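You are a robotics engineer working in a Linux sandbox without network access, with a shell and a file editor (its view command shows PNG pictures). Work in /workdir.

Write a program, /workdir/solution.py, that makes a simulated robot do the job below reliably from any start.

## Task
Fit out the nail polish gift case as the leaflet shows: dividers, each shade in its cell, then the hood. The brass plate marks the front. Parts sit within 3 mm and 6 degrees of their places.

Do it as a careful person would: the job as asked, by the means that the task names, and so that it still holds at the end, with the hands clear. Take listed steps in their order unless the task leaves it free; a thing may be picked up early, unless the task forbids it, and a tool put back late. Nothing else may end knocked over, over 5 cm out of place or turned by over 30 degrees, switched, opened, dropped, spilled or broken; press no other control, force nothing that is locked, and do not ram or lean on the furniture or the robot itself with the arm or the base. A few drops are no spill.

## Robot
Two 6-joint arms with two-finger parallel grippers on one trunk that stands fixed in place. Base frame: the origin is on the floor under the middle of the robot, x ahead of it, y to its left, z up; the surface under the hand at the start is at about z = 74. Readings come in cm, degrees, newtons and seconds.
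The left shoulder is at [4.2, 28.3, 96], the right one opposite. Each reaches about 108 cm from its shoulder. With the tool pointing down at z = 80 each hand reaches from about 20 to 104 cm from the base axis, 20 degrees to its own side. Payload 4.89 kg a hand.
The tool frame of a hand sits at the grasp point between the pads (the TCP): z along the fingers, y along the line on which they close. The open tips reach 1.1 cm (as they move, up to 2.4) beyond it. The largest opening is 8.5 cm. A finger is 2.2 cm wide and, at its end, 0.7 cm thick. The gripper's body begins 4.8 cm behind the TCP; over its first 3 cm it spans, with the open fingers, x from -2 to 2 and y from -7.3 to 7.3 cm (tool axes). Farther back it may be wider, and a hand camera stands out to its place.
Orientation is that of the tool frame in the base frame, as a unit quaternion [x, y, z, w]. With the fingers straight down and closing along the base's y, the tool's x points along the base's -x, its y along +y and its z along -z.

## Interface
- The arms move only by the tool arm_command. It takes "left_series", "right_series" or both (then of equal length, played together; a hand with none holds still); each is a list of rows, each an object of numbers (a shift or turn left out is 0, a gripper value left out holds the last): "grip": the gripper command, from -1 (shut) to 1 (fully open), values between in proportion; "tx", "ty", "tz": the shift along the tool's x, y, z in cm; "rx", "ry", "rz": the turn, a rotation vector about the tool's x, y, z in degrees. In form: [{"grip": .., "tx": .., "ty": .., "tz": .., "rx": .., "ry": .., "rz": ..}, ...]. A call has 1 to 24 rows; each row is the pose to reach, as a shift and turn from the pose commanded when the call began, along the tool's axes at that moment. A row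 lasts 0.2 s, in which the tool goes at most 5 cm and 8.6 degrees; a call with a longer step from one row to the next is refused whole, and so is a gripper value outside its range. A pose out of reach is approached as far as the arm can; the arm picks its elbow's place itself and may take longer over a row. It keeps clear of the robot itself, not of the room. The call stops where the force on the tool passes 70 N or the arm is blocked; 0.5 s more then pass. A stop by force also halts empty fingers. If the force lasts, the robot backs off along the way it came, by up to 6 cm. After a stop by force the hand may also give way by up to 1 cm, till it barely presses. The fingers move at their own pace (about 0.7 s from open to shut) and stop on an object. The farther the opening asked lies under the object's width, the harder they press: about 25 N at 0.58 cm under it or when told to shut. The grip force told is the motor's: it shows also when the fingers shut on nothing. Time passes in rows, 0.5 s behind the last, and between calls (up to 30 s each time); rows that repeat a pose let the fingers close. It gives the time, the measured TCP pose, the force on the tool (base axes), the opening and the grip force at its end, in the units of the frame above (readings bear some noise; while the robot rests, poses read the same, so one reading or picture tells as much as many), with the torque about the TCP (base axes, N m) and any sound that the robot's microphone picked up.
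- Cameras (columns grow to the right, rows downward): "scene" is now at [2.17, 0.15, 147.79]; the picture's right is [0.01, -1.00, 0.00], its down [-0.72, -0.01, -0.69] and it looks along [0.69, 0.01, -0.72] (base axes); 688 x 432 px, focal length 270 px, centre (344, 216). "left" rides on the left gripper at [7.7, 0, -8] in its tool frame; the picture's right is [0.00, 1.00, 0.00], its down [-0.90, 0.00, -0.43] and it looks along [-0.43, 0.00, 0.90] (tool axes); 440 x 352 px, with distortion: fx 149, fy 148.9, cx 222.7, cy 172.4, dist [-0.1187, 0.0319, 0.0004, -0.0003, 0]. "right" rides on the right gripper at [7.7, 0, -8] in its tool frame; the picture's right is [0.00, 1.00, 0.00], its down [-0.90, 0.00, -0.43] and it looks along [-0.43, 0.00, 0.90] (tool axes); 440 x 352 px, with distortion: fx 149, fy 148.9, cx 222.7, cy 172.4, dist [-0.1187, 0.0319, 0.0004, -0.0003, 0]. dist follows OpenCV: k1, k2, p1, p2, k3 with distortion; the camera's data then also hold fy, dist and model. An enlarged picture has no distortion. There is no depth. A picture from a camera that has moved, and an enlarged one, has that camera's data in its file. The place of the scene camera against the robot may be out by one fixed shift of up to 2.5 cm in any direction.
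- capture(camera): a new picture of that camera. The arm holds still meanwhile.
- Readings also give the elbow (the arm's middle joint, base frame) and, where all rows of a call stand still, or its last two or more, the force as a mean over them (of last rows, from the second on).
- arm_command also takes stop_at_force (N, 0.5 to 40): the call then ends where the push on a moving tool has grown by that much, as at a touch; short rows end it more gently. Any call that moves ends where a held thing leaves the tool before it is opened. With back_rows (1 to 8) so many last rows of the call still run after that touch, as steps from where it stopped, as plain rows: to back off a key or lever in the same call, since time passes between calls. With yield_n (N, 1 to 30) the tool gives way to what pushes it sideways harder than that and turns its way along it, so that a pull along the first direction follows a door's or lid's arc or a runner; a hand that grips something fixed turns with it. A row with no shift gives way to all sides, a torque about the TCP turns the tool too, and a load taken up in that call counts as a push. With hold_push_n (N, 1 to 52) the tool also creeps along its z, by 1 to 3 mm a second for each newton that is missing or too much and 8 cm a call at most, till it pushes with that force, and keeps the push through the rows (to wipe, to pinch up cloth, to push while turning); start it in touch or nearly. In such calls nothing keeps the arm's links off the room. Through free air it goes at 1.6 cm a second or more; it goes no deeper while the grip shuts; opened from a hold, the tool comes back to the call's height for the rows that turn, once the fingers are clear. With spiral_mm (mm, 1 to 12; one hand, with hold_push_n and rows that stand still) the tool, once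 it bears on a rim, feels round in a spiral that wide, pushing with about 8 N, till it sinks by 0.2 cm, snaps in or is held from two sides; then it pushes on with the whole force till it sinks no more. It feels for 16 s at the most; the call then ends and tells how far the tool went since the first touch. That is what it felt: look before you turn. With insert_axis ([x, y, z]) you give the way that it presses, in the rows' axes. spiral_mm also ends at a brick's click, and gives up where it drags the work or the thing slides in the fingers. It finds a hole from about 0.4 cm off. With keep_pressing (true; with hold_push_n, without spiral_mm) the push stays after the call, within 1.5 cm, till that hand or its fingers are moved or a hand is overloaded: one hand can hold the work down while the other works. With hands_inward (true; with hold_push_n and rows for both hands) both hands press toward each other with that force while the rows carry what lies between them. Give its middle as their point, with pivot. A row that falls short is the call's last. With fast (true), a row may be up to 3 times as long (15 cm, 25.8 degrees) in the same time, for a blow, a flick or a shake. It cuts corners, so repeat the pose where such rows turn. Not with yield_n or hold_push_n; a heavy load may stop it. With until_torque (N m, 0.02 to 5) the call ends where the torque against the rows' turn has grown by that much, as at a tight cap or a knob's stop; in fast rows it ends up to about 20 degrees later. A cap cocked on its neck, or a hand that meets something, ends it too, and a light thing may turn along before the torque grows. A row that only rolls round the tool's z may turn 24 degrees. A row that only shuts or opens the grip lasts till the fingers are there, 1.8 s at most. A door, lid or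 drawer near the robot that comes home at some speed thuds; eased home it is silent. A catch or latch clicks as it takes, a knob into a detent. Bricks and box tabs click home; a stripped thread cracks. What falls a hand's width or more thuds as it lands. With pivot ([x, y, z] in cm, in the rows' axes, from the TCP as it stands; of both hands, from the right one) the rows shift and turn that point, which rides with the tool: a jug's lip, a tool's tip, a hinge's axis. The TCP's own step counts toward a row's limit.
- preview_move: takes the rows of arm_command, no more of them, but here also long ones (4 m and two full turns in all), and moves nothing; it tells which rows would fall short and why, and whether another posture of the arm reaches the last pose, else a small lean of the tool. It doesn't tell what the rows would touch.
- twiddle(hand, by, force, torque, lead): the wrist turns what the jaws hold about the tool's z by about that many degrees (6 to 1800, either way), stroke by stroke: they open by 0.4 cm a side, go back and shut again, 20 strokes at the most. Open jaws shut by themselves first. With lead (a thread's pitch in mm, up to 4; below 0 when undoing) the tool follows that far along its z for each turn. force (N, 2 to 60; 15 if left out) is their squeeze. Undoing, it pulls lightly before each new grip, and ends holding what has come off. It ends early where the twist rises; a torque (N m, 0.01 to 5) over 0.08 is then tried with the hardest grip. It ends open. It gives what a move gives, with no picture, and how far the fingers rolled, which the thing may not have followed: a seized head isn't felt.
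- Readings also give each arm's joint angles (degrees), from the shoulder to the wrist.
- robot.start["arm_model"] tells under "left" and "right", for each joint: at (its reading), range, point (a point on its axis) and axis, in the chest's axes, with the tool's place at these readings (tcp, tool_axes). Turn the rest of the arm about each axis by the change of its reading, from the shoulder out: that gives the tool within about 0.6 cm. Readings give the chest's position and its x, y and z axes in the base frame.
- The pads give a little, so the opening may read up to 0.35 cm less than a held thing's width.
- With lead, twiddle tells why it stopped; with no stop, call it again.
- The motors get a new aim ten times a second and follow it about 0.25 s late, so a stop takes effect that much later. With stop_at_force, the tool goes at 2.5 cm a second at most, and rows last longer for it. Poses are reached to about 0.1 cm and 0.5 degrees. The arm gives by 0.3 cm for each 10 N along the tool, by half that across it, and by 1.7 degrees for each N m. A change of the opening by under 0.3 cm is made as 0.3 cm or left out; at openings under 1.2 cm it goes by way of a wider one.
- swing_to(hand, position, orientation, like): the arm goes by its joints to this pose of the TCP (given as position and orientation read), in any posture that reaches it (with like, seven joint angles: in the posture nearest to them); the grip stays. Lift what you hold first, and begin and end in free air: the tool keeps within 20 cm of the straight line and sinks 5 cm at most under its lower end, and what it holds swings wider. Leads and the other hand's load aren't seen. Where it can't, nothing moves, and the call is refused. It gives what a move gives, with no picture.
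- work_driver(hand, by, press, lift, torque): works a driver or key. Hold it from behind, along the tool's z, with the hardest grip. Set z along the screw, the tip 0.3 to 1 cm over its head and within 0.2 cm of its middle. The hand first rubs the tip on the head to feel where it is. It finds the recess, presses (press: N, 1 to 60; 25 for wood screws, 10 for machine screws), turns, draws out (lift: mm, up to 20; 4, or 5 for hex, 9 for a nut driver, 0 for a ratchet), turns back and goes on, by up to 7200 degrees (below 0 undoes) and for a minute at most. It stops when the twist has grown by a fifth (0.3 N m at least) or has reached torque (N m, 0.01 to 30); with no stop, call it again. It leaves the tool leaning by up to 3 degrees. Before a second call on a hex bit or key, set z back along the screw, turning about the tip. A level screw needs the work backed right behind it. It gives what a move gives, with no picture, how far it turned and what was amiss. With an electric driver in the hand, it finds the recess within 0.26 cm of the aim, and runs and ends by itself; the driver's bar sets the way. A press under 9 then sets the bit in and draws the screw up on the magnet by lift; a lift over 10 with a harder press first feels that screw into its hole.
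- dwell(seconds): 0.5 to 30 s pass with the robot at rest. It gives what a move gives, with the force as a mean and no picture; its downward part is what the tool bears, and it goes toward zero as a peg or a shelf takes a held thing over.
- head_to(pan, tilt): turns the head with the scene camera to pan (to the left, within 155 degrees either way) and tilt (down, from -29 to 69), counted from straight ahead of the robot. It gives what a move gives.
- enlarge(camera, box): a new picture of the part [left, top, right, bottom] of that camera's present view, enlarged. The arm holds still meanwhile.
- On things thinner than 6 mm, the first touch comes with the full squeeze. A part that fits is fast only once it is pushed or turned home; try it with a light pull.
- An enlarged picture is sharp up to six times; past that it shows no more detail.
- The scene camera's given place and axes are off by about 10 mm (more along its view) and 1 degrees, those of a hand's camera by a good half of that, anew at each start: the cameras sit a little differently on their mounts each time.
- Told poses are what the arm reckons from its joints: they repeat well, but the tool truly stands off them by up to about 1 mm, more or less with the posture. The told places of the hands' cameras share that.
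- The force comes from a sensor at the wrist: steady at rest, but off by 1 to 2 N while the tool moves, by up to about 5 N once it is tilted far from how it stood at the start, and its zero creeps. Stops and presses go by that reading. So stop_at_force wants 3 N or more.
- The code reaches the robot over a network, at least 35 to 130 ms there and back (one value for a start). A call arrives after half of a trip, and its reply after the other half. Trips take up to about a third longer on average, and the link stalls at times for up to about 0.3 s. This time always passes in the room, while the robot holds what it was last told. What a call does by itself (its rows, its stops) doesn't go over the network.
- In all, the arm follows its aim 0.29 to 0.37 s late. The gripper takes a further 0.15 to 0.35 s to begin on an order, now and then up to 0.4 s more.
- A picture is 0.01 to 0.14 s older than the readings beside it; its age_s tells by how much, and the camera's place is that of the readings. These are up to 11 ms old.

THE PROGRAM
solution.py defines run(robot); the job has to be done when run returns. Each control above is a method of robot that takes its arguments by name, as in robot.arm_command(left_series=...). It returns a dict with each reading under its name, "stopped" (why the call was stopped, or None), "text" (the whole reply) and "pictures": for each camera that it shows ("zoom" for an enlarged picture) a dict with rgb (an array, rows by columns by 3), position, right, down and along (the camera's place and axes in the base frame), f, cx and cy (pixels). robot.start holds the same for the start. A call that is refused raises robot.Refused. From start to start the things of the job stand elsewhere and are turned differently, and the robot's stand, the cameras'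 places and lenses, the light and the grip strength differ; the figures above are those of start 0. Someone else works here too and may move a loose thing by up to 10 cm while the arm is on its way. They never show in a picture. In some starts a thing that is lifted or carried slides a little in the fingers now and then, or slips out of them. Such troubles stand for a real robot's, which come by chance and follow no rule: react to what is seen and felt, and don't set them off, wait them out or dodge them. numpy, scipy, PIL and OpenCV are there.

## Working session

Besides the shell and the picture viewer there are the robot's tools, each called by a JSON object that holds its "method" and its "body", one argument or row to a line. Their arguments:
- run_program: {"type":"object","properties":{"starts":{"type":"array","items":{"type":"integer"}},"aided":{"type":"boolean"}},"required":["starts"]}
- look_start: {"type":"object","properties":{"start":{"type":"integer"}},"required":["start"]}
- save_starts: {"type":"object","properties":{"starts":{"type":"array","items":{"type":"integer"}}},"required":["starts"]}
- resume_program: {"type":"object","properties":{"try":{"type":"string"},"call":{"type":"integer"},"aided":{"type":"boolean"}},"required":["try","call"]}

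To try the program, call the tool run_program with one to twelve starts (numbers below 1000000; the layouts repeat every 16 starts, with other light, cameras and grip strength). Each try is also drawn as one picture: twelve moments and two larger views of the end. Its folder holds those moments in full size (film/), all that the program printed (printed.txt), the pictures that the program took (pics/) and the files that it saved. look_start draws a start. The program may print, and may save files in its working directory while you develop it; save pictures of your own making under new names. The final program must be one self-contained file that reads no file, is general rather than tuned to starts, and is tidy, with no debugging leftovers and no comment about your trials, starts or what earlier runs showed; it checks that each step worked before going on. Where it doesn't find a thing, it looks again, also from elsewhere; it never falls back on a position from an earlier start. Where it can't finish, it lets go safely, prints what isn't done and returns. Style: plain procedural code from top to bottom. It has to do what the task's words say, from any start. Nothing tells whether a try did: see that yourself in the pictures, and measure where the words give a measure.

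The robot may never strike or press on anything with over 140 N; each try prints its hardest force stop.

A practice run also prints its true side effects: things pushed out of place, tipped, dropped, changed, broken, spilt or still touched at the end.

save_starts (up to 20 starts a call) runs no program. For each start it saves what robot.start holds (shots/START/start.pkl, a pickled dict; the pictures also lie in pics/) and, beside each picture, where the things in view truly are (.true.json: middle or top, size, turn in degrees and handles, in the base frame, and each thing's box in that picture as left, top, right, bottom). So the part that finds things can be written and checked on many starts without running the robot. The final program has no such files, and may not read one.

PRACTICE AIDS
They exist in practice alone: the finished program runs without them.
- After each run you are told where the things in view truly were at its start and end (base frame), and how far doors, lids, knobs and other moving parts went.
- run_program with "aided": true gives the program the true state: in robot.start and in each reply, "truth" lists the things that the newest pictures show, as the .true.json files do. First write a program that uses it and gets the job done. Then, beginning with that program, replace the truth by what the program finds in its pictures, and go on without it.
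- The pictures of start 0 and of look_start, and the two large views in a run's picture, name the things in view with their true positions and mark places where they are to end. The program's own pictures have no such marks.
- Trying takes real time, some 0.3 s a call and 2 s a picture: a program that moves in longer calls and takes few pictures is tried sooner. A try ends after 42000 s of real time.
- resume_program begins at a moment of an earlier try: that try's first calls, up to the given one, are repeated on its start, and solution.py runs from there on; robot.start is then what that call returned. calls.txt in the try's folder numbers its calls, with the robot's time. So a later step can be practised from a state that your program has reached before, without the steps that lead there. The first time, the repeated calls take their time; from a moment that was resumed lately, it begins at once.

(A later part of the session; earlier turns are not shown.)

```bash
cd /workdir/dev; cat src/d_survey.py
```

```text
# ------------------------------------------------------------------ looking over the table

ANY_POSE = np.array([2, 2, 1, 1.5, 1.5, 20])

# The share of its outline that has to lie on edges in a picture for a thing to count as seen.
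ENOUGH = {"case": 0.55, "divider": 0.5, "bottle": 0.44, "hood": 0.38}


def open_spots(thing, centre, reach, step):
    """The spots round a place on which a thing could rest: not taken by another, nor seen to be empty."""
    xs, ys = (np.arange(-r, r + step / 2, step) for r in np.broadcast_to(reach, 2))
    spots = grid(centre[0] + xs, centre[1] + ys, [job.table])
    if thing.kind == "divider":
        racked = True if job.rack.T is None else gap(spots + 0.3 * UP, job.rack.T, SOLIDS["rack"]) < 0
        spots[:, 2] += RACK_FLOOR * racked
    seated = [part for part in job.things.values() if part.seat is not None]
    for T, solids in obstacles(skip=[thing, *seated] + [job.rack] * (thing is not job.case)):
        spots = spots[gap(spots + 0.5 * UP, T, solids) > (1.5 if thing.kind == "divider" else 0.5)]
    for T in thing.not_at:
        spots = spots[np.linalg.norm(spots[:, :2] - T[:2, 3], axis=1) > 2]
    return spots


def search(views, thing, centre=TABLE_MIDDLE, reach=TABLE_REACH, least=0.3):
    """Likely poses of a thing round a place, one for each way it may rest, the likeliest first."""
    if thing is job.hood and thing.astray:
        share, T = best_fit(fit_hood(view) for view in views)
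        return [T] if share else []
    found = []
    for stance in (thing.kind, "fallen " + thing.kind):
        if stance == thing.kind or (thing.astray and stance in STANCES):
            spots = open_spots(thing, centre, reach, STANCES[stance][0])
            found.append(best_fit(best_spot(view, thing, stance, spots) for view in views))
    return [T for score, T in sorted(found, key=lambda fit: -fit[0]) if score > least]


def head_views():
    for hand in HANDS:
        if not job.parked[hand]:
            park(hand)
    return [close_view("scene", grid([42, 114], [y - 30, y + 30], [job.table, job.table + 8]), 0) for y in (-40, -8, 24)]


def hover_over(hand, place):
    """Bring the hand high over a place, its camera on the robot's side."""
    R = pointing_down(bearing(place - job.shoulder[hand]))
    travel(hand, pose(place + R @ [6, 0, -24], R))


def lookouts():
    """Sets of pictures of the table: first from the head, then from the hands, here and there over it."""
    yield head_views()
    for hand, side in (("right", -1), ("left", 1)):
        for x, y in ((62, 38), (84, 32), (86, 8), (62, 10)):
            hover_over(hand, np.array([x, side * y, job.table]))
            yield [wide_view(hand)]


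def alike(thing, T):
    """Of the poses in which a thing looks as it does at T, the nearest to its last one."""
    same = [T @ upright(0, 0, 0, yaw) for yaw in range(0, 360, 180 if thing.kind == "divider" else 90)]
    return T if thing.T is None else min(same, key=lambda P: angle_between(P, thing.T))


def locate(thing):
    """Look for a thing all over the table; a dropped one is first sought in the case."""
    if thing.astray and find_lodged(thing, job.case.T[:3, 3]):
        return
    for views in lookouts():
        for T in search(views, thing):
            thing.T = alike(thing, T)
            return
    thing.not_at = []
    raise Setback(f"the {thing.name} is not in sight")


def find_leaflet():
    view = close_view("scene", grid([96, 122], [-36, 32], [job.table, job.table + 28]), 0)
    score, T = best_spot(view, job.leaflet, "leaflet", grid(np.arange(85, 120), np.arange(-35, 25), [job.table]))
    if score < 0.3:
        raise Setback("the leaflet is not in sight")
    job.leaflet.T = refine(view, job.leaflet, T, 1.5, [2, 2, 1.5, 1, 1, 10])[1]


def rack_under(divider):
    """The rack's poses with a standing divider in each of its slots."""
    return [divider.T @ upright(0, y, -RACK_FLOOR) for y in RACK_SLOTS]


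def survey(views):
    """Find the parts in the head camera's pictures, and the rack that holds the dividers side by side."""
    racked = []
    for thing in job.parts:
        thing.T = None
    for thing in sorted(job.parts, key=lambda part: part.paint in ("white", "rose", "cream")):
        beside = (racked[0].T[:2, 3], 13) if racked and thing.kind == "divider" else ()
        thing.T = next(iter(search(views, thing, *beside)), None)
        racked += [thing] * (thing.kind == "divider" and thing.T is not None)
    racks = [T for divider in racked for T in rack_under(divider)]
    agreeing = max(([T for T in racks if distance_between(T, rack) < 1.5] for rack in racks), key=len, default=[])
    if len(agreeing) < 3:
        raise Setback("the dividers' rack is not in sight")
    job.rack.T = upright(*np.mean([T[:2, 3] for T in agreeing], axis=0), job.table, yaw_of(agreeing[0]))


def align_rack(divider):
    """Correct the rack's place by a divider that has been measured in one of its slots."""
    T = min(rack_under(divider), key=lambda T: distance_between(T, job.rack.T))
    if distance_between(T, job.rack.T) < 1.2 and abs(wrap(yaw_of(T) - yaw_of(job.rack.T), 180)) < 7:
        job.rack.T = T


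def look_round():
    """Note which of the standing loose parts have shifted."""
    views = head_views()
    for part in job.parts:
        if part.seat is None and part.T is not None and not part.astray:
            for T in search(views, part, part.T[:2, 3], 12, 0.5):
                if distance_between(T, part.T) > 0.8:
                    part.T = alike(part, T)


def rests_there(thing, T, flat):
    """Whether a fallen divider could lie at T: not sunk in the rack's board and, unless flat, borne by the rack."""
    if thing.kind != "divider":
        return True
    points = apply(T, grid(np.linspace(-5.5, 5.5, 9), [0], np.linspace(0, 3, 7)))
    return gap(points, job.rack.T, SOLIDS["rack"][:1]).min() > -0.15 - 0.1 * (not flat) and (
        flat or gap(points, job.rack.T, SOLIDS["rack"]).min() < 0.3)


def fit_fallen(view, thing, T):
    """Fit the outline of a thing that lies about at T, in each way that it may rest; flat is the likeliest."""
    rest, middle = STANCES["fallen " + thing.kind][2][:3, :3], middle_of(thing)
    pixel = project(view, apply(T, middle))[0]
    # A divider's thin sides may lie in shadow, and then only its upper face shows.
    shapes = [thing] + [SimpleNamespace(name=thing.name, kind="face", paint=thing.paint)] * (thing.kind == "divider")
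    fits = []
    for shape, (height, roll, pitch) in product(shapes, RESTS[thing.kind]):
        flat = height == RESTS[thing.kind][0][0]
        frame = upright(*on_plane(view, [pixel], job.table + height)[0], bearing(long_axis(thing, T)))
        start = frame @ pose(R=turn([0, -pitch, 0]) @ turn([roll, 0, 0]) @ rest) @ pose(-middle)
        share, seen = refine(view, shape, start, 1.0, STANDING if flat else LEANING, frame)
        fits.append((share - 0.06 * (not flat) - 0.35 * (not rests_there(thing, seen, flat)), seen))
    return best_fit(fits)


def fit_anew(view, thing, T, spread):
    """Fit a thing's outline where a search has shown it roughly."""
    if fallen(T):
        return fit_fallen(view, thing, T)
    if thing.kind in ("bottle", "hood"):
        return refine_any_yaw(view, thing, T, 0.7, spread)
    return refine(view, thing, T, 0.5 if thing.kind == "divider" else 1.0, spread)


def by_its_slots(views, thing, T):
    """A fallen divider's pose, turned so that its slots are at its top if it is pink, at its foot if cream."""
    def colours(view, xs, zs):
        points = apply(T, grid(xs, [0.2 * np.sign(apply(inverse(T), eye(view)[:3, 3])[1])], zs))
        return sample(view.rgb, project(view, points)[0]), ~hidden(view, points, thing)

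    def contrast(view, zs):
        rgb, visible = colours(view, np.add.outer([-GROOVE, GROOVE], [-0.2, -0.1, 0, 0.1, 0.2]).ravel(), zs)
        plain = np.median(colours(view, [-3, -1, 1, 3], zs)[0], axis=0)
        squarely = abs(unit(apply(inverse(T), eye(view)[:3, 3]))[1])
        return np.sum(np.linalg.norm(rgb - plain, axis=1) * visible) * squarely ** 2

    slots_on_top = sum(contrast(view, [2, 2.3, 2.6]) - contrast(view, [0.4, 0.7, 1]) for view in views) > 0
    return T if slots_on_top == (thing.paint == "rose") else T @ pose((0, 0, 3), turn([0, 180, 0]))


def spread_out(poses, chosen, count):
    """The chosen tool poses and more of them, each as unlike the others as can be."""
    cameras, chosen = [T @ CAMERA_PLACE for T in poses], set(chosen)
    while len(chosen) < min(count, len(poses)):
        apart = [min(angle_between(camera, cameras[i]) + 2 * distance_between(camera, cameras[i]) for i in chosen)
                 for camera in cameras]
        chosen.add(int(np.argmax(apart)))
    return [poses[i] for i in chosen]


def find_lodged(thing, place):
    """Look from several sides whether a dropped divider or bottle has lodged near a place; tells whether it is there."""
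    if thing.kind not in TUMBLE or not thing.astray:
        return False
    hand, target, views = "left" if place[1] > 0 else "right", np.r_[place[:2], job.table + 2], []
    poses = viewpoints(hand, target, (23, 27), 0.75)
    heights = [unit((T @ CAMERA_PLACE)[:3, 3] - target)[2] for T in poses]
    for T in sorted(spread_out(poses, np.argsort(heights)[-1:], 4), key=lambda T: unwound_yaw(hand, T)):
        travel(hand, T)
        views.append(close_view(hand, [target], 12))
    if len(views) < 3:
        return False
    T, areas = fit_lodged(views, thing)
    if np.median(areas) < 3:
        thing.lodged = False
        return False
    thing.T = by_its_slots(views, thing, T) if thing.kind == "divider" else T
    middle, flat = apply(T, middle_of(thing)), 2 * RESTS[thing.kind][0][0]
    in_case = np.abs(apply(inverse(job.case.T), middle)[:2]).max() < 6.5
    thing.lodged = bool(in_case or corners(thing)[:, 2].max() > job.table + flat + 1)
    return True


def fit_near(view, thing, guess, spread):
    """The support and pose of a thing that the picture shows at or near a guess."""
    if thing is job.hood and thing.astray:
        return fit_hood(view, guess)
    share, T = fit_fallen(view, thing, guess) if fallen(guess) else refine(view, thing, guess, 0.5, spread)
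    if share < ENOUGH[thing.kind] + 0.3 * thing.astray + 0.2:
        near = search([view], thing, corners(thing, guess).mean(0), 2.4 + 2.0 * thing.astray, 0.15) or [guess]
        share, T = best_fit([(share, T)] + [fit_anew(view, thing, rough, spread) for rough in near])
    if thing.kind == "divider" and not fallen(T):
        # Its long edges fit anywhere along it, so its ends are sought from several places.
        return best_fit(refine(view, thing, T @ upright(x, 0, 0), 0.5, spread) for x in (0, -0.8, 0.8, -1.6, 1.6))
    return share, T


def sight(hand, thing, spread=STANDING):
    """Measure a loose thing with a hand's camera, looking round if it has moved; gives the picture or None."""
    guesses = [thing.T]
    for attempt in range(2):
        if attempt:
            thing.astray = True
            guesses = search([wide_view(hand)], thing, thing.T[:2, 3], 15, 0.2)
        for guess in guesses:
            view = close_view(hand, corners(thing, guess), 2.0 + 2.0 * thing.astray)
            share, T = fit_near(view, thing, guess, spread)
            if share > ENOUGH[thing.kind] - 0.12 * fallen(T):
                thing.T = by_its_slots([view], thing, T) if thing.kind == "divider" and fallen(T) else alike(thing, T)
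                thing.astray = fallen(T) or (thing is job.hood and not stands_on_table(T))
                return view
    return None


# ------------------------------------------------------------------ the cameras and the case's front

def facing(camera_place, wall):
    """The sine of the angle at which a camera sees a wall of the case."""
    return -unit(apply(inverse(wall), camera_place) - [0, -6.46, 1.1])[..., 1]


def walls():
    return [job.case.T @ upright(0, 0, 0, 90 * quarter) for quarter in range(4)]


def varied_viewpoints(hand):
    """Poses that show the case from each side that can be reached, and at several leans."""
    poses = viewpoints(hand, job.case.T[:3, 3] + 2 * UP, (22, 27))
    if not poses:
        raise Setback(f"the {hand} hand cannot get a view of the case")
    cameras = np.array([(T @ CAMERA_PLACE)[:3, 3] for T in poses])
    chosen = [int(np.minimum(facing(cameras, wall), 0.62).argmax()) for wall in walls()]
    return sorted(spread_out(poses, chosen, 7), key=lambda T: unwound_yaw(hand, T))


def adjust_mount(camera, sightings, mount_spread, case_spread):
    """Correct a camera's place, and the case's, so that all sightings agree; gives the support of each."""
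    case, first = job.case, upright(*job.case.T[:2, 3], job.table, yaw_of(job.case.T))
    marks = [edge_marks(view, case, T, 0.1) for view, T in sightings]
    if not all(marks):
        raise Setback("the case's outline is too faint")
    x = np.zeros(12)
    for tolerance in (1.0, 0.3, 0.1, 0.03, 0.02):
        if tolerance == 0.02:
            marks = [edge_marks(view, case, case.T, 0.1) or old for (view, _), old in zip(sightings, marks)]

        def errors(x):
            T, mount = first @ pose(x[:3], turn(x[3:6])), pose(x[6:9], turn(x[9:]))
            return np.concatenate([misfit(m, T, mount) for m in marks])

        x = solve(errors, x, np.r_[case_spread, mount_spread], tolerance, 6e4 * len(marks))
        case.T, job.mount[camera] = first @ pose(x[:3], turn(x[3:6])), pose(x[6:9], turn(x[9:]))
    return [support(m, case.T) for m in marks]


def study_case(hand):
    """Look at the case from all round to learn how the hand's camera sits; gives the pictures."""
    hover_over(hand, job.case.T[:3, 3])
    if not sight(hand, job.case, ANY_POSE):
        job.case.not_at.append(job.case.T)
        raise Setback("the case is not where it seemed to be")
    sightings = []
    for T in varied_viewpoints(hand):
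        travel(hand, T)
        view = sight(hand, job.case, ANY_POSE)
        if view:
            sightings.append((view, job.case.T))
            job.case.T = upright(*job.case.T[:2, 3], job.table, yaw_of(job.case.T))
    if len(sightings) < 3:
        raise Setback("the case was seen from too few sides")
    shares = adjust_mount(hand, sightings, [0.6] * 6, [3, 3, 0.3, 0.1, 0.1, 10])
    if np.sort(shares)[1] < 0.45 or min(shares) < 0.1:
        job.mount[hand] = np.eye(4)
        raise Setback("the views of the case do not agree")
    job.heights[hand] = job.case.T[2, 3]
    job.table = np.mean(list(job.heights.values()))
    return [view for view, _ in sightings]


def align_head_camera(views):
    """Correct the head camera's place so that it shows the case where the hands saw it."""
    share, T, view = best_fit([(0.0, None, None)] + [
        (*refine(view, job.case, alike(job.case, T), 1.0, ANY_POSE), view)
        for view in views for T in search([view], job.case, job.case.T[:2, 3], 6)])
    if share < ENOUGH["case"] - 0.2:
        raise Setback("the head camera does not show the case where the hands saw it")
    adjust_mount("scene", [(view, T)], [1.3, 1.3, 1.8, 1, 1, 1], [1e-3] * 6)


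def turn_to_front(views):
    """Turn the case's frame so that its front is the wall with the brass plate."""
    def yellowness(view, wall, xs):
        points = apply(wall, grid(xs, [-6.5], [0.85, 1.1, 1.35]))
        pixels = project(view, points)[0]
        red, green, blue = sample(view.rgb, pixels)[in_picture(view, pixels) & ~hidden(view, points, job.case)].T
        return np.median((green - blue) / np.maximum(red - blue, 0.03)) if len(red) > 11 else np.nan

    evidence = []
    for wall in walls():
        seen = [yellowness(view, wall, np.linspace(-1.9, 1.9, 10)) - yellowness(view, wall, [-5, -4.4, -3.8, -3.2, 3.2, 3.8, 4.4, 5])
                for view in views if facing(eye(view)[:3, 3], wall) > 0.3]
        evidence.append(np.nanmedian(seen) if np.isfinite(seen).any() else 0.15)
    second, best = np.sort(evidence)[-2:]
    if best < 0.15 or best - second < 0.06:
        raise Setback("the brass plate is not in sight")
    job.case.T = walls()[int(np.argmax(evidence))]


def get_bearings():
    """Find the case and its front, learn how the cameras sit, and find the parts."""
    for thing in job.parts + [job.rack]:
        thing.T = None
    for hand in HANDS:
        park(hand)
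    find_leaflet()
    locate(job.case)
    close_ups = study_case("right") + study_case("left")
    views = head_views()
    align_head_camera(views)
    find_leaflet()
    survey(views)
    turn_to_front(close_ups + views)
```

```bash
cd /workdir/dev; cat src/e_plan.py
```

```text
# ------------------------------------------------------------------ choosing a grip

# For each kind of part:
#   width, wide, ajar: the opening when it is held, before it is taken, and to let it go
#   xs, z, yaws, tilt: where the pads may sit on it, how the tool may be turned, and its best lean
#   turns: the turns that leave it the same
#   lift, hover, rim: heights above its seat: clear of its neighbours, for lining up, and where it enters
#   play: how far it may be off when it enters (x, y, yaw); slack: how far it may have slid in the fingers
HOLDS = {
    "divider": SimpleNamespace(width=0.4, wide=2.0, ajar=1.3, xs=(0, -0.3, 0.3, -3.7, 3.7), z=2.3, yaws=(0, 180), tilt=10,
                               turns=(0, 180), lift=4.4, hover=4.4, rim=2.6, play=np.array([0.08, 0.04, 0.35]), slack=1.0),
    "bottle": SimpleNamespace(width=1.5, wide=3.2, ajar=2.3, xs=(0,), z=6.0, yaws=range(0, 360, 15), tilt=0,
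                              turns=(0, 90, 180, 270), lift=7.0, hover=5.3, rim=2.6, play=np.array([0.11, 0.11, 1.2]), slack=2.25),
    "hood": SimpleNamespace(width=2.2, wide=3.9, ajar=3.2, xs=(0,), z=8.25, yaws=range(0, 360, 15), tilt=0,
                            turns=(0, 90, 180, 270), lift=7.0, hover=2.6, rim=1.0, play=np.array([0.08, 0.08, 0.4]), slack=0.3),
}
PAD, PASSING_WIDTH, RUN_UP = 1.1, 3.6, 0.7


def grips(thing):
    """Ways to hold a standing thing: the tool's pose in its frame, and how awkward each is."""
    hold = HOLDS[thing.kind]
    for tilt in (0, 10, -12, 22, -24, 34, 45):
        z = hold.z + PAD * (np.cos(np.radians(tilt)) + abs(np.sin(np.radians(tilt))) - 1)
        for yaw in hold.yaws:
            for x in hold.xs:
                yield (backed(pose((x, 0, z), pointing_down(yaw, tilt)), fingertip(hold.width) - PAD),
                       abs(tilt - hold.tilt) / (12 if tilt > hold.tilt else 6) + abs(x))


def side_grips(thing, source):
    """Ways to take a fallen thing from above: the tool's pose, how awkward it is, and the width between the pads."""
    along = long_axis(thing, source)
    across = unit(np.cross(along, UP))
    body = apply(source, PIECES[thing.kind][0][0])
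    width, length = np.ptp(body @ across), np.ptp(corners(thing, source) @ along)
    if thing.kind == "divider":
        # The camera is on the side of its longer part, where the fingers do not hide it.
        ways = [(side * shift, side * along, 0, width, (4.3 - shift) / 3) for side in (1, -1) for shift in (4.3, 2.7, 0)]
    else:
        # A bottle is taken across its body, or else by its two ends.
        ways = [(shift, side * heading, tilt, span, abs(tilt) / 15 + span - width)
                for shift, heading, span in ((-1.9, along, width), (0, across, length))
                for side in (1, -1) for tilt in (0, 20, -20, 35, -35, 50, -50)]
    for shift, heading, tilt, span, awkward in ways:
        pads = apply(source, middle_of(thing)) + shift * along
        floor = max(job.table, pads[2] - np.ptp(body[:, 2]) / 2)
        reach = (pads[2] - floor - 0.2 - PAD * abs(np.sin(np.radians(tilt)))) / np.cos(np.radians(tilt))
        yield backed(pose(pads, pointing_down(bearing(heading), tilt)), fingertip(span) - reach), awkward, span


# Places at which a part can be pinched however it lies: a frame whose y is the fingers' line, the width there,
# and how far past it the fingertips may reach.
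ALONG_Z = turn([90, 0, 0])
PINCHES = {
    "divider": [(pose((x, 0, 1.5), ALONG_Z), 3.0, (0.9, 0.4, -0.1)) for x in (0, -2.7, 2.7, -4.3, 4.3)]
               + [(pose((x, 0, z)), 0.4, (0.9,)) for x in (0, -3.5, 3.5, -4.6, 4.6) for z in (0.7, 2.3)],
    "bottle": [(upright(0, 0, 1.9, yaw), 3.0, (0.9, 0, -0.6)) for yaw in (0, 90)]
              + [(upright(0, 0, 6.2, yaw), 1.5, (0.9,)) for yaw in range(0, 180, 15)],
    "hood": [(upright(0, 0, 0, yaw) @ place, span, (1.9,)) for yaw in (0, 90, 180, 270)
             for place, span in ((pose((6.44, 0, 3.4), ALONG_Z), 6.8), (pose((0, 6.3, 0)), 0.28))],
}


def pinches(thing, source):
    """As side_grips, for a part that has lodged somewhere or an overturned hood."""
    for (place, span, reaches), yaw, tilt in product(PINCHES[thing.kind], (0, 180), range(0, 360, 15)):
        take = source @ place @ pose(R=pointing_down(yaw, tilt))
        for reach in reaches if take[2, 2] < -0.6 else ():
            lever = np.linalg.norm(place[:3, 3] - SOLIDS[thing.kind][0, :3])
            yield backed(take, fingertip(span) - reach), 8 * (1 + take[2, 2]) + lever / 5 - reach, span


def strain(hand, thing, T):
    """How near its limits the arm is when it lifts or lowers a thing at tool pose T; None beyond them."""
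    poses = T, raised(T, HOLDS[thing.kind].lift)
    if not all(reachable(hand, P) for P in poses):
        return None
    return max(0.0, arm_shape(hand, poses[1])[0] - 77.5) / 3


def roomy(hand, T, widths, others):
    """Whether the hand has room at this pose, and just above it, with these openings."""
    return all(clearance(hand, P, width, others) > 0 for P in (T, raised(T, 1.5)) for width in widths)


def handiness(hand, thing, take):
    """The cost of taking a thing with this hand at this pose; None if it is out of reach."""
    effort = strain(hand, thing, take)
    if effort is None:
        return None
    failures = sum(plan.hand == hand and angle_between(plan.take, take) < 25 for plan in thing.failed)
    return effort + angle_between(tool(hand), take) / 120 + 0.6 * job.parked[hand] + failures


def takeable(thing, options):
    """Those of the plans that leave the hand room to take the thing, the best first."""
    others = obstacles(skip=[thing])
    for plan in sorted(options, key=lambda option: option.cost):
        if (roomy(plan.hand, plan.take, (plan.wide, plan.width), others)
                and clearance(plan.hand, backed(plan.take, 3), plan.wide, others) > 0):
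            yield plan


def choose_grip(thing, source, goal):
    """The best hand and grip for taking a standing thing from one pose to another; None if there is none."""
    hold = HOLDS[thing.kind]
    options = []
    for hand in HANDS:
        for grip, awkward in grips(thing):
            take = source @ grip
            start = handiness(hand, thing, take)
            for quarter in () if start is None else hold.turns:
                put = goal @ upright(0, 0, 0, quarter) @ grip
                end = strain(hand, thing, put)
                if end is not None:
                    cost = awkward + start + end + abs(unwound_yaw(hand, put) - unwound_yaw(hand, take)) / 200
                    options.append(SimpleNamespace(cost=cost, hand=hand, grip=grip, take=take, put=put,
                                                   width=hold.width, wide=hold.wide, stroke=None, lying=False))
    others = obstacles(skip=[thing])
    return next((plan for plan in takeable(thing, options) if roomy(plan.hand, plan.put, (hold.ajar, hold.width), others)), None)


def meeting(giver, thing, grip, wide):
    """Where a thing that is held from the side can pass to the other hand: its pose there and the new grip."""
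    taker = other(giver)
    for new, _ in sorted(grips(thing), key=lambda option: option[1]):
        if (new[:3, 2] @ grip[:3, 2] < -0.8 or (thing is not job.hood and new[2, 2] > -0.999)
                or (thing.kind == "bottle" and abs(new[:3, 1] @ grip[:3, 1]) < 0.99)):
            continue
        # Both hands point down and toward each other, each from its own side.
        down, ahead = unit(grip[:3, 2] + new[:3, 2]), unit(grip[:3, 2] - new[:3, 2])
        for yaw in (0, 25, -25, 50, -50):
            R = turn((yaw + (90 if giver == "right" else -90)) * UP) @ np.array([ahead, np.cross(ahead, down), -down])
            T = pose(np.array([58, 0, job.table + 22]) - R @ middle_of(thing), R)
            giving = [(T @ grip, hand_solids(wide))]
            if (all(reachable(hand, backed(T @ g, back)) for hand, g in ((giver, grip), (taker, new)) for back in (0, 8))
                    and all(clearance(taker, backed(T @ new, back), PASSING_WIDTH, giving) > 0.1 for back in (0, 2, 4))):
                return T, new
    return None


def choose_side_grip(thing, source):
    """The best hand and grip for lifting a fallen thing, if possible so that it can be passed on; or None."""
    options = []
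    for hand in HANDS:
        for take, awkward, width in (pinches if thing is job.hood or thing.lodged else side_grips)(thing, source):
            start = handiness(hand, thing, take)
            if start is not None:
                options.append(SimpleNamespace(cost=awkward + start, hand=hand, grip=inverse(source) @ take, take=take,
                                               width=width, wide=min(width + 1.4, OPEN_WIDTH), stroke=None, lying=True))
    whole = [(source, SOLIDS[thing.kind])] * thing.lodged
    plans = [plan for plan in takeable(thing, options) if clearance(plan.hand, plan.take, plan.wide, whole) > 0]
    passable = (plan for plan in plans if meeting(plan.hand, thing, plan.grip, plan.wide))
    return next(passable, plans[0] if plans else None)


def on_rack(thing):
    return thing.kind == "divider" and not thing.lodged and apply(thing.T, middle_of(thing))[2] > job.table + 0.8


def slides(thing):
    """Shifts after which a fallen thing can be gripped, and the cost of each; on the rack it keeps to its length."""
    spacing, longest = (180, 4) if on_rack(thing) else (45, 4 if thing.lodged else 12)
    along, normal = long_axis(thing, thing.T), thing.T[:3, 1] if thing.lodged else UP
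    others = obstacles(skip=[thing])
    cloud = apply(thing.T, np.vstack([box[:3] + box[3:6] * grid(*[np.linspace(-1, 1, int(2 * half) + 2) for half in box[3:6]])
                                      for box in SOLIDS[thing.kind]]))
    for way in range(0, 360, spacing):
        fits = False
        for length in range(1, longest + 1):
            shift = turn(way * normal) @ unit(along - (along @ normal) * normal) * length
            if any(gap(cloud + shift, T, solids).min() < min(0.5, gap(cloud, T, solids).min() - 0.25) for T, solids in others):
                break
            # A place is safe if the one before it on the way would have done, too.
            safe, fits = fits, choose_side_grip(thing, pose(shift) @ thing.T)
            if fits:
                yield shift, length / 2 + 3 * (not safe)
            if fits and safe:
                break


def touches(thing, ahead):
    """Poses of shut fingertips that can move a fallen thing this way, their costs, and whether they press on its top."""
    body = apply(thing.T, PIECES[thing.kind][0][0])
    centre, yaws = body.mean(0), bearing(ahead) + np.arange(0, 360, 45)
    top = centre + 0.8 * UP if thing.lodged else (*centre[:2], body[:, 2].max() + 0.1)
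    behind = centre + (((corners(thing) - centre) @ ahead).min() - PAD - RUN_UP) * ahead
    if thing.kind == "bottle":
        for yaw, tilt in product(yaws, (0, 20, 35)):
            yield pose((*behind[:2], job.table + 1), pointing_down(yaw, tilt)), tilt / 10, False
            yield pose(top, pointing_down(yaw, tilt)) @ pose((PAD * (tilt > 0), 0, 0)), 3 + tilt / 5, True
    elif not on_rack(thing):
        for yaw in yaws:
            yield pose(top, pointing_down(yaw)), 0, True
    else:
        for z, height in product(np.linspace(-1.2, 1.2, 13), (0.2, 0.8, 1.5)):
            end = behind + z * thing.T[:3, 2]
            if end[2] + 0.1 > job.table + height:
                yield pose((*end[:2], job.table + height), pointing_down(bearing(-ahead))), 2 * height + abs(z), False


def choose_slide(thing):
    """How shut fingers can slide a fallen thing till it can be gripped; None if they cannot."""
    others, loose, options = obstacles(skip=[thing]), obstacles(skip=[thing, job.rack]), []
    for shift, effort in slides(thing):
        for (tip, awkward, press), hand in product(touches(thing, unit(shift)), HANDS):
            take, stroke = backed(tip, fingertip(0)), shift + (not press) * RUN_UP * unit(shift)
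            start = handiness(hand, thing, take)
            if start is not None and reachable(hand, pose(stroke) @ take):
                room = min(clearance(hand, pose(stroke + 0.3 * UP) @ take, 0, others), 0.3)
                options.append(SimpleNamespace(cost=effort + awkward + start - 10 * room, hand=hand, take=take,
                                               width=0, wide=0, shift=shift, stroke=stroke, press=press))
    for plan in takeable(thing, options):
        way_in = [backed(plan.take, back) for back in (0.2, 1.5, 3)]
        path = [pose(share * plan.stroke) @ plan.take for share in np.linspace(0, 1, 15)]
        if (all(clearance(plan.hand, T, 0, [(thing.T, SOLIDS[thing.kind])]) > 0 for T in way_in)
                and all(clearance(plan.hand, T, 0, others) > 0 for T in path)
                and all(clearance(plan.hand, raised(T, 0.3), 0, loose) > 0.25 for T in path)):
            return plan
    return None


def choose_turn(thing, goal, stance=np.eye(4)):
    """The goal, turned in the way that suits the hand which holds the thing; None if it cannot get there."""
    hand, hold, others = thing.hand, HOLDS[thing.kind], obstacles()
    widths = np.array([hold.ajar, hold.width]) + thing.lying * (opening(hand) - hold.width)
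    options = []
    for quarter in hold.turns:
        turned = goal @ upright(0, 0, 0, quarter) @ stance
        put = turned @ thing.grip
        end = strain(hand, thing, put)
        if end is not None and roomy(hand, raised(put, thing.lying), widths, others):
            options.append((end + abs(unwound_yaw(hand, put) - unwound_yaw(hand, tool(hand))) / 200, turned))
    return min(options, key=lambda option: option[0])[1] if options else None


def free_spots(thing):
    """Bare places on the table where a thing could be put, the handiest first."""
    spots = grid(np.arange(50, 90, 3), np.arange(-56, 42, 3), [job.table])
    room = np.min([gap(spots + UP, T, solids) for T, solids in obstacles(skip=[thing])], axis=0)
    size = max(np.linalg.norm(SOLIDS[thing.kind][0, 3:5]), 5.0 * thing.lying)
    spots = spots[(room > size + 3.5) & (gap(spots + UP, job.case.T, SOLIDS["case"]) > size + 6)]
    for T in job.blocked:
        spots = spots[np.linalg.norm(spots - T[:3, 3], axis=1) > 6]
    return [upright(*spot) for spot in spots[np.argsort(np.linalg.norm(spots[:, :2] - [64, -4], axis=1))]]


def plan_pick(thing):
    """A hand and grip that take the thing to its seat, or else to a place from which the next grip can; or None."""
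    goal = job.case.T @ thing.home
    if thing.lodged:
        plan = (not fallen(thing.T) and choose_grip(thing, thing.T, goal) or choose_side_grip(thing, thing.T)
                or thing.kind == "divider" and abs(thing.T[2, 1]) > 0.85 and choose_slide(thing))
    elif fallen(thing.T):
        plan = choose_side_grip(thing, thing.T) or thing is not job.hood and choose_slide(thing)
    else:
        plan = choose_grip(thing, thing.T, goal)
        for spot in [] if plan else free_spots(thing)[:8]:
            plan = plan or choose_grip(thing, spot, goal) and choose_grip(thing, thing.T, spot)
    return plan or None
```

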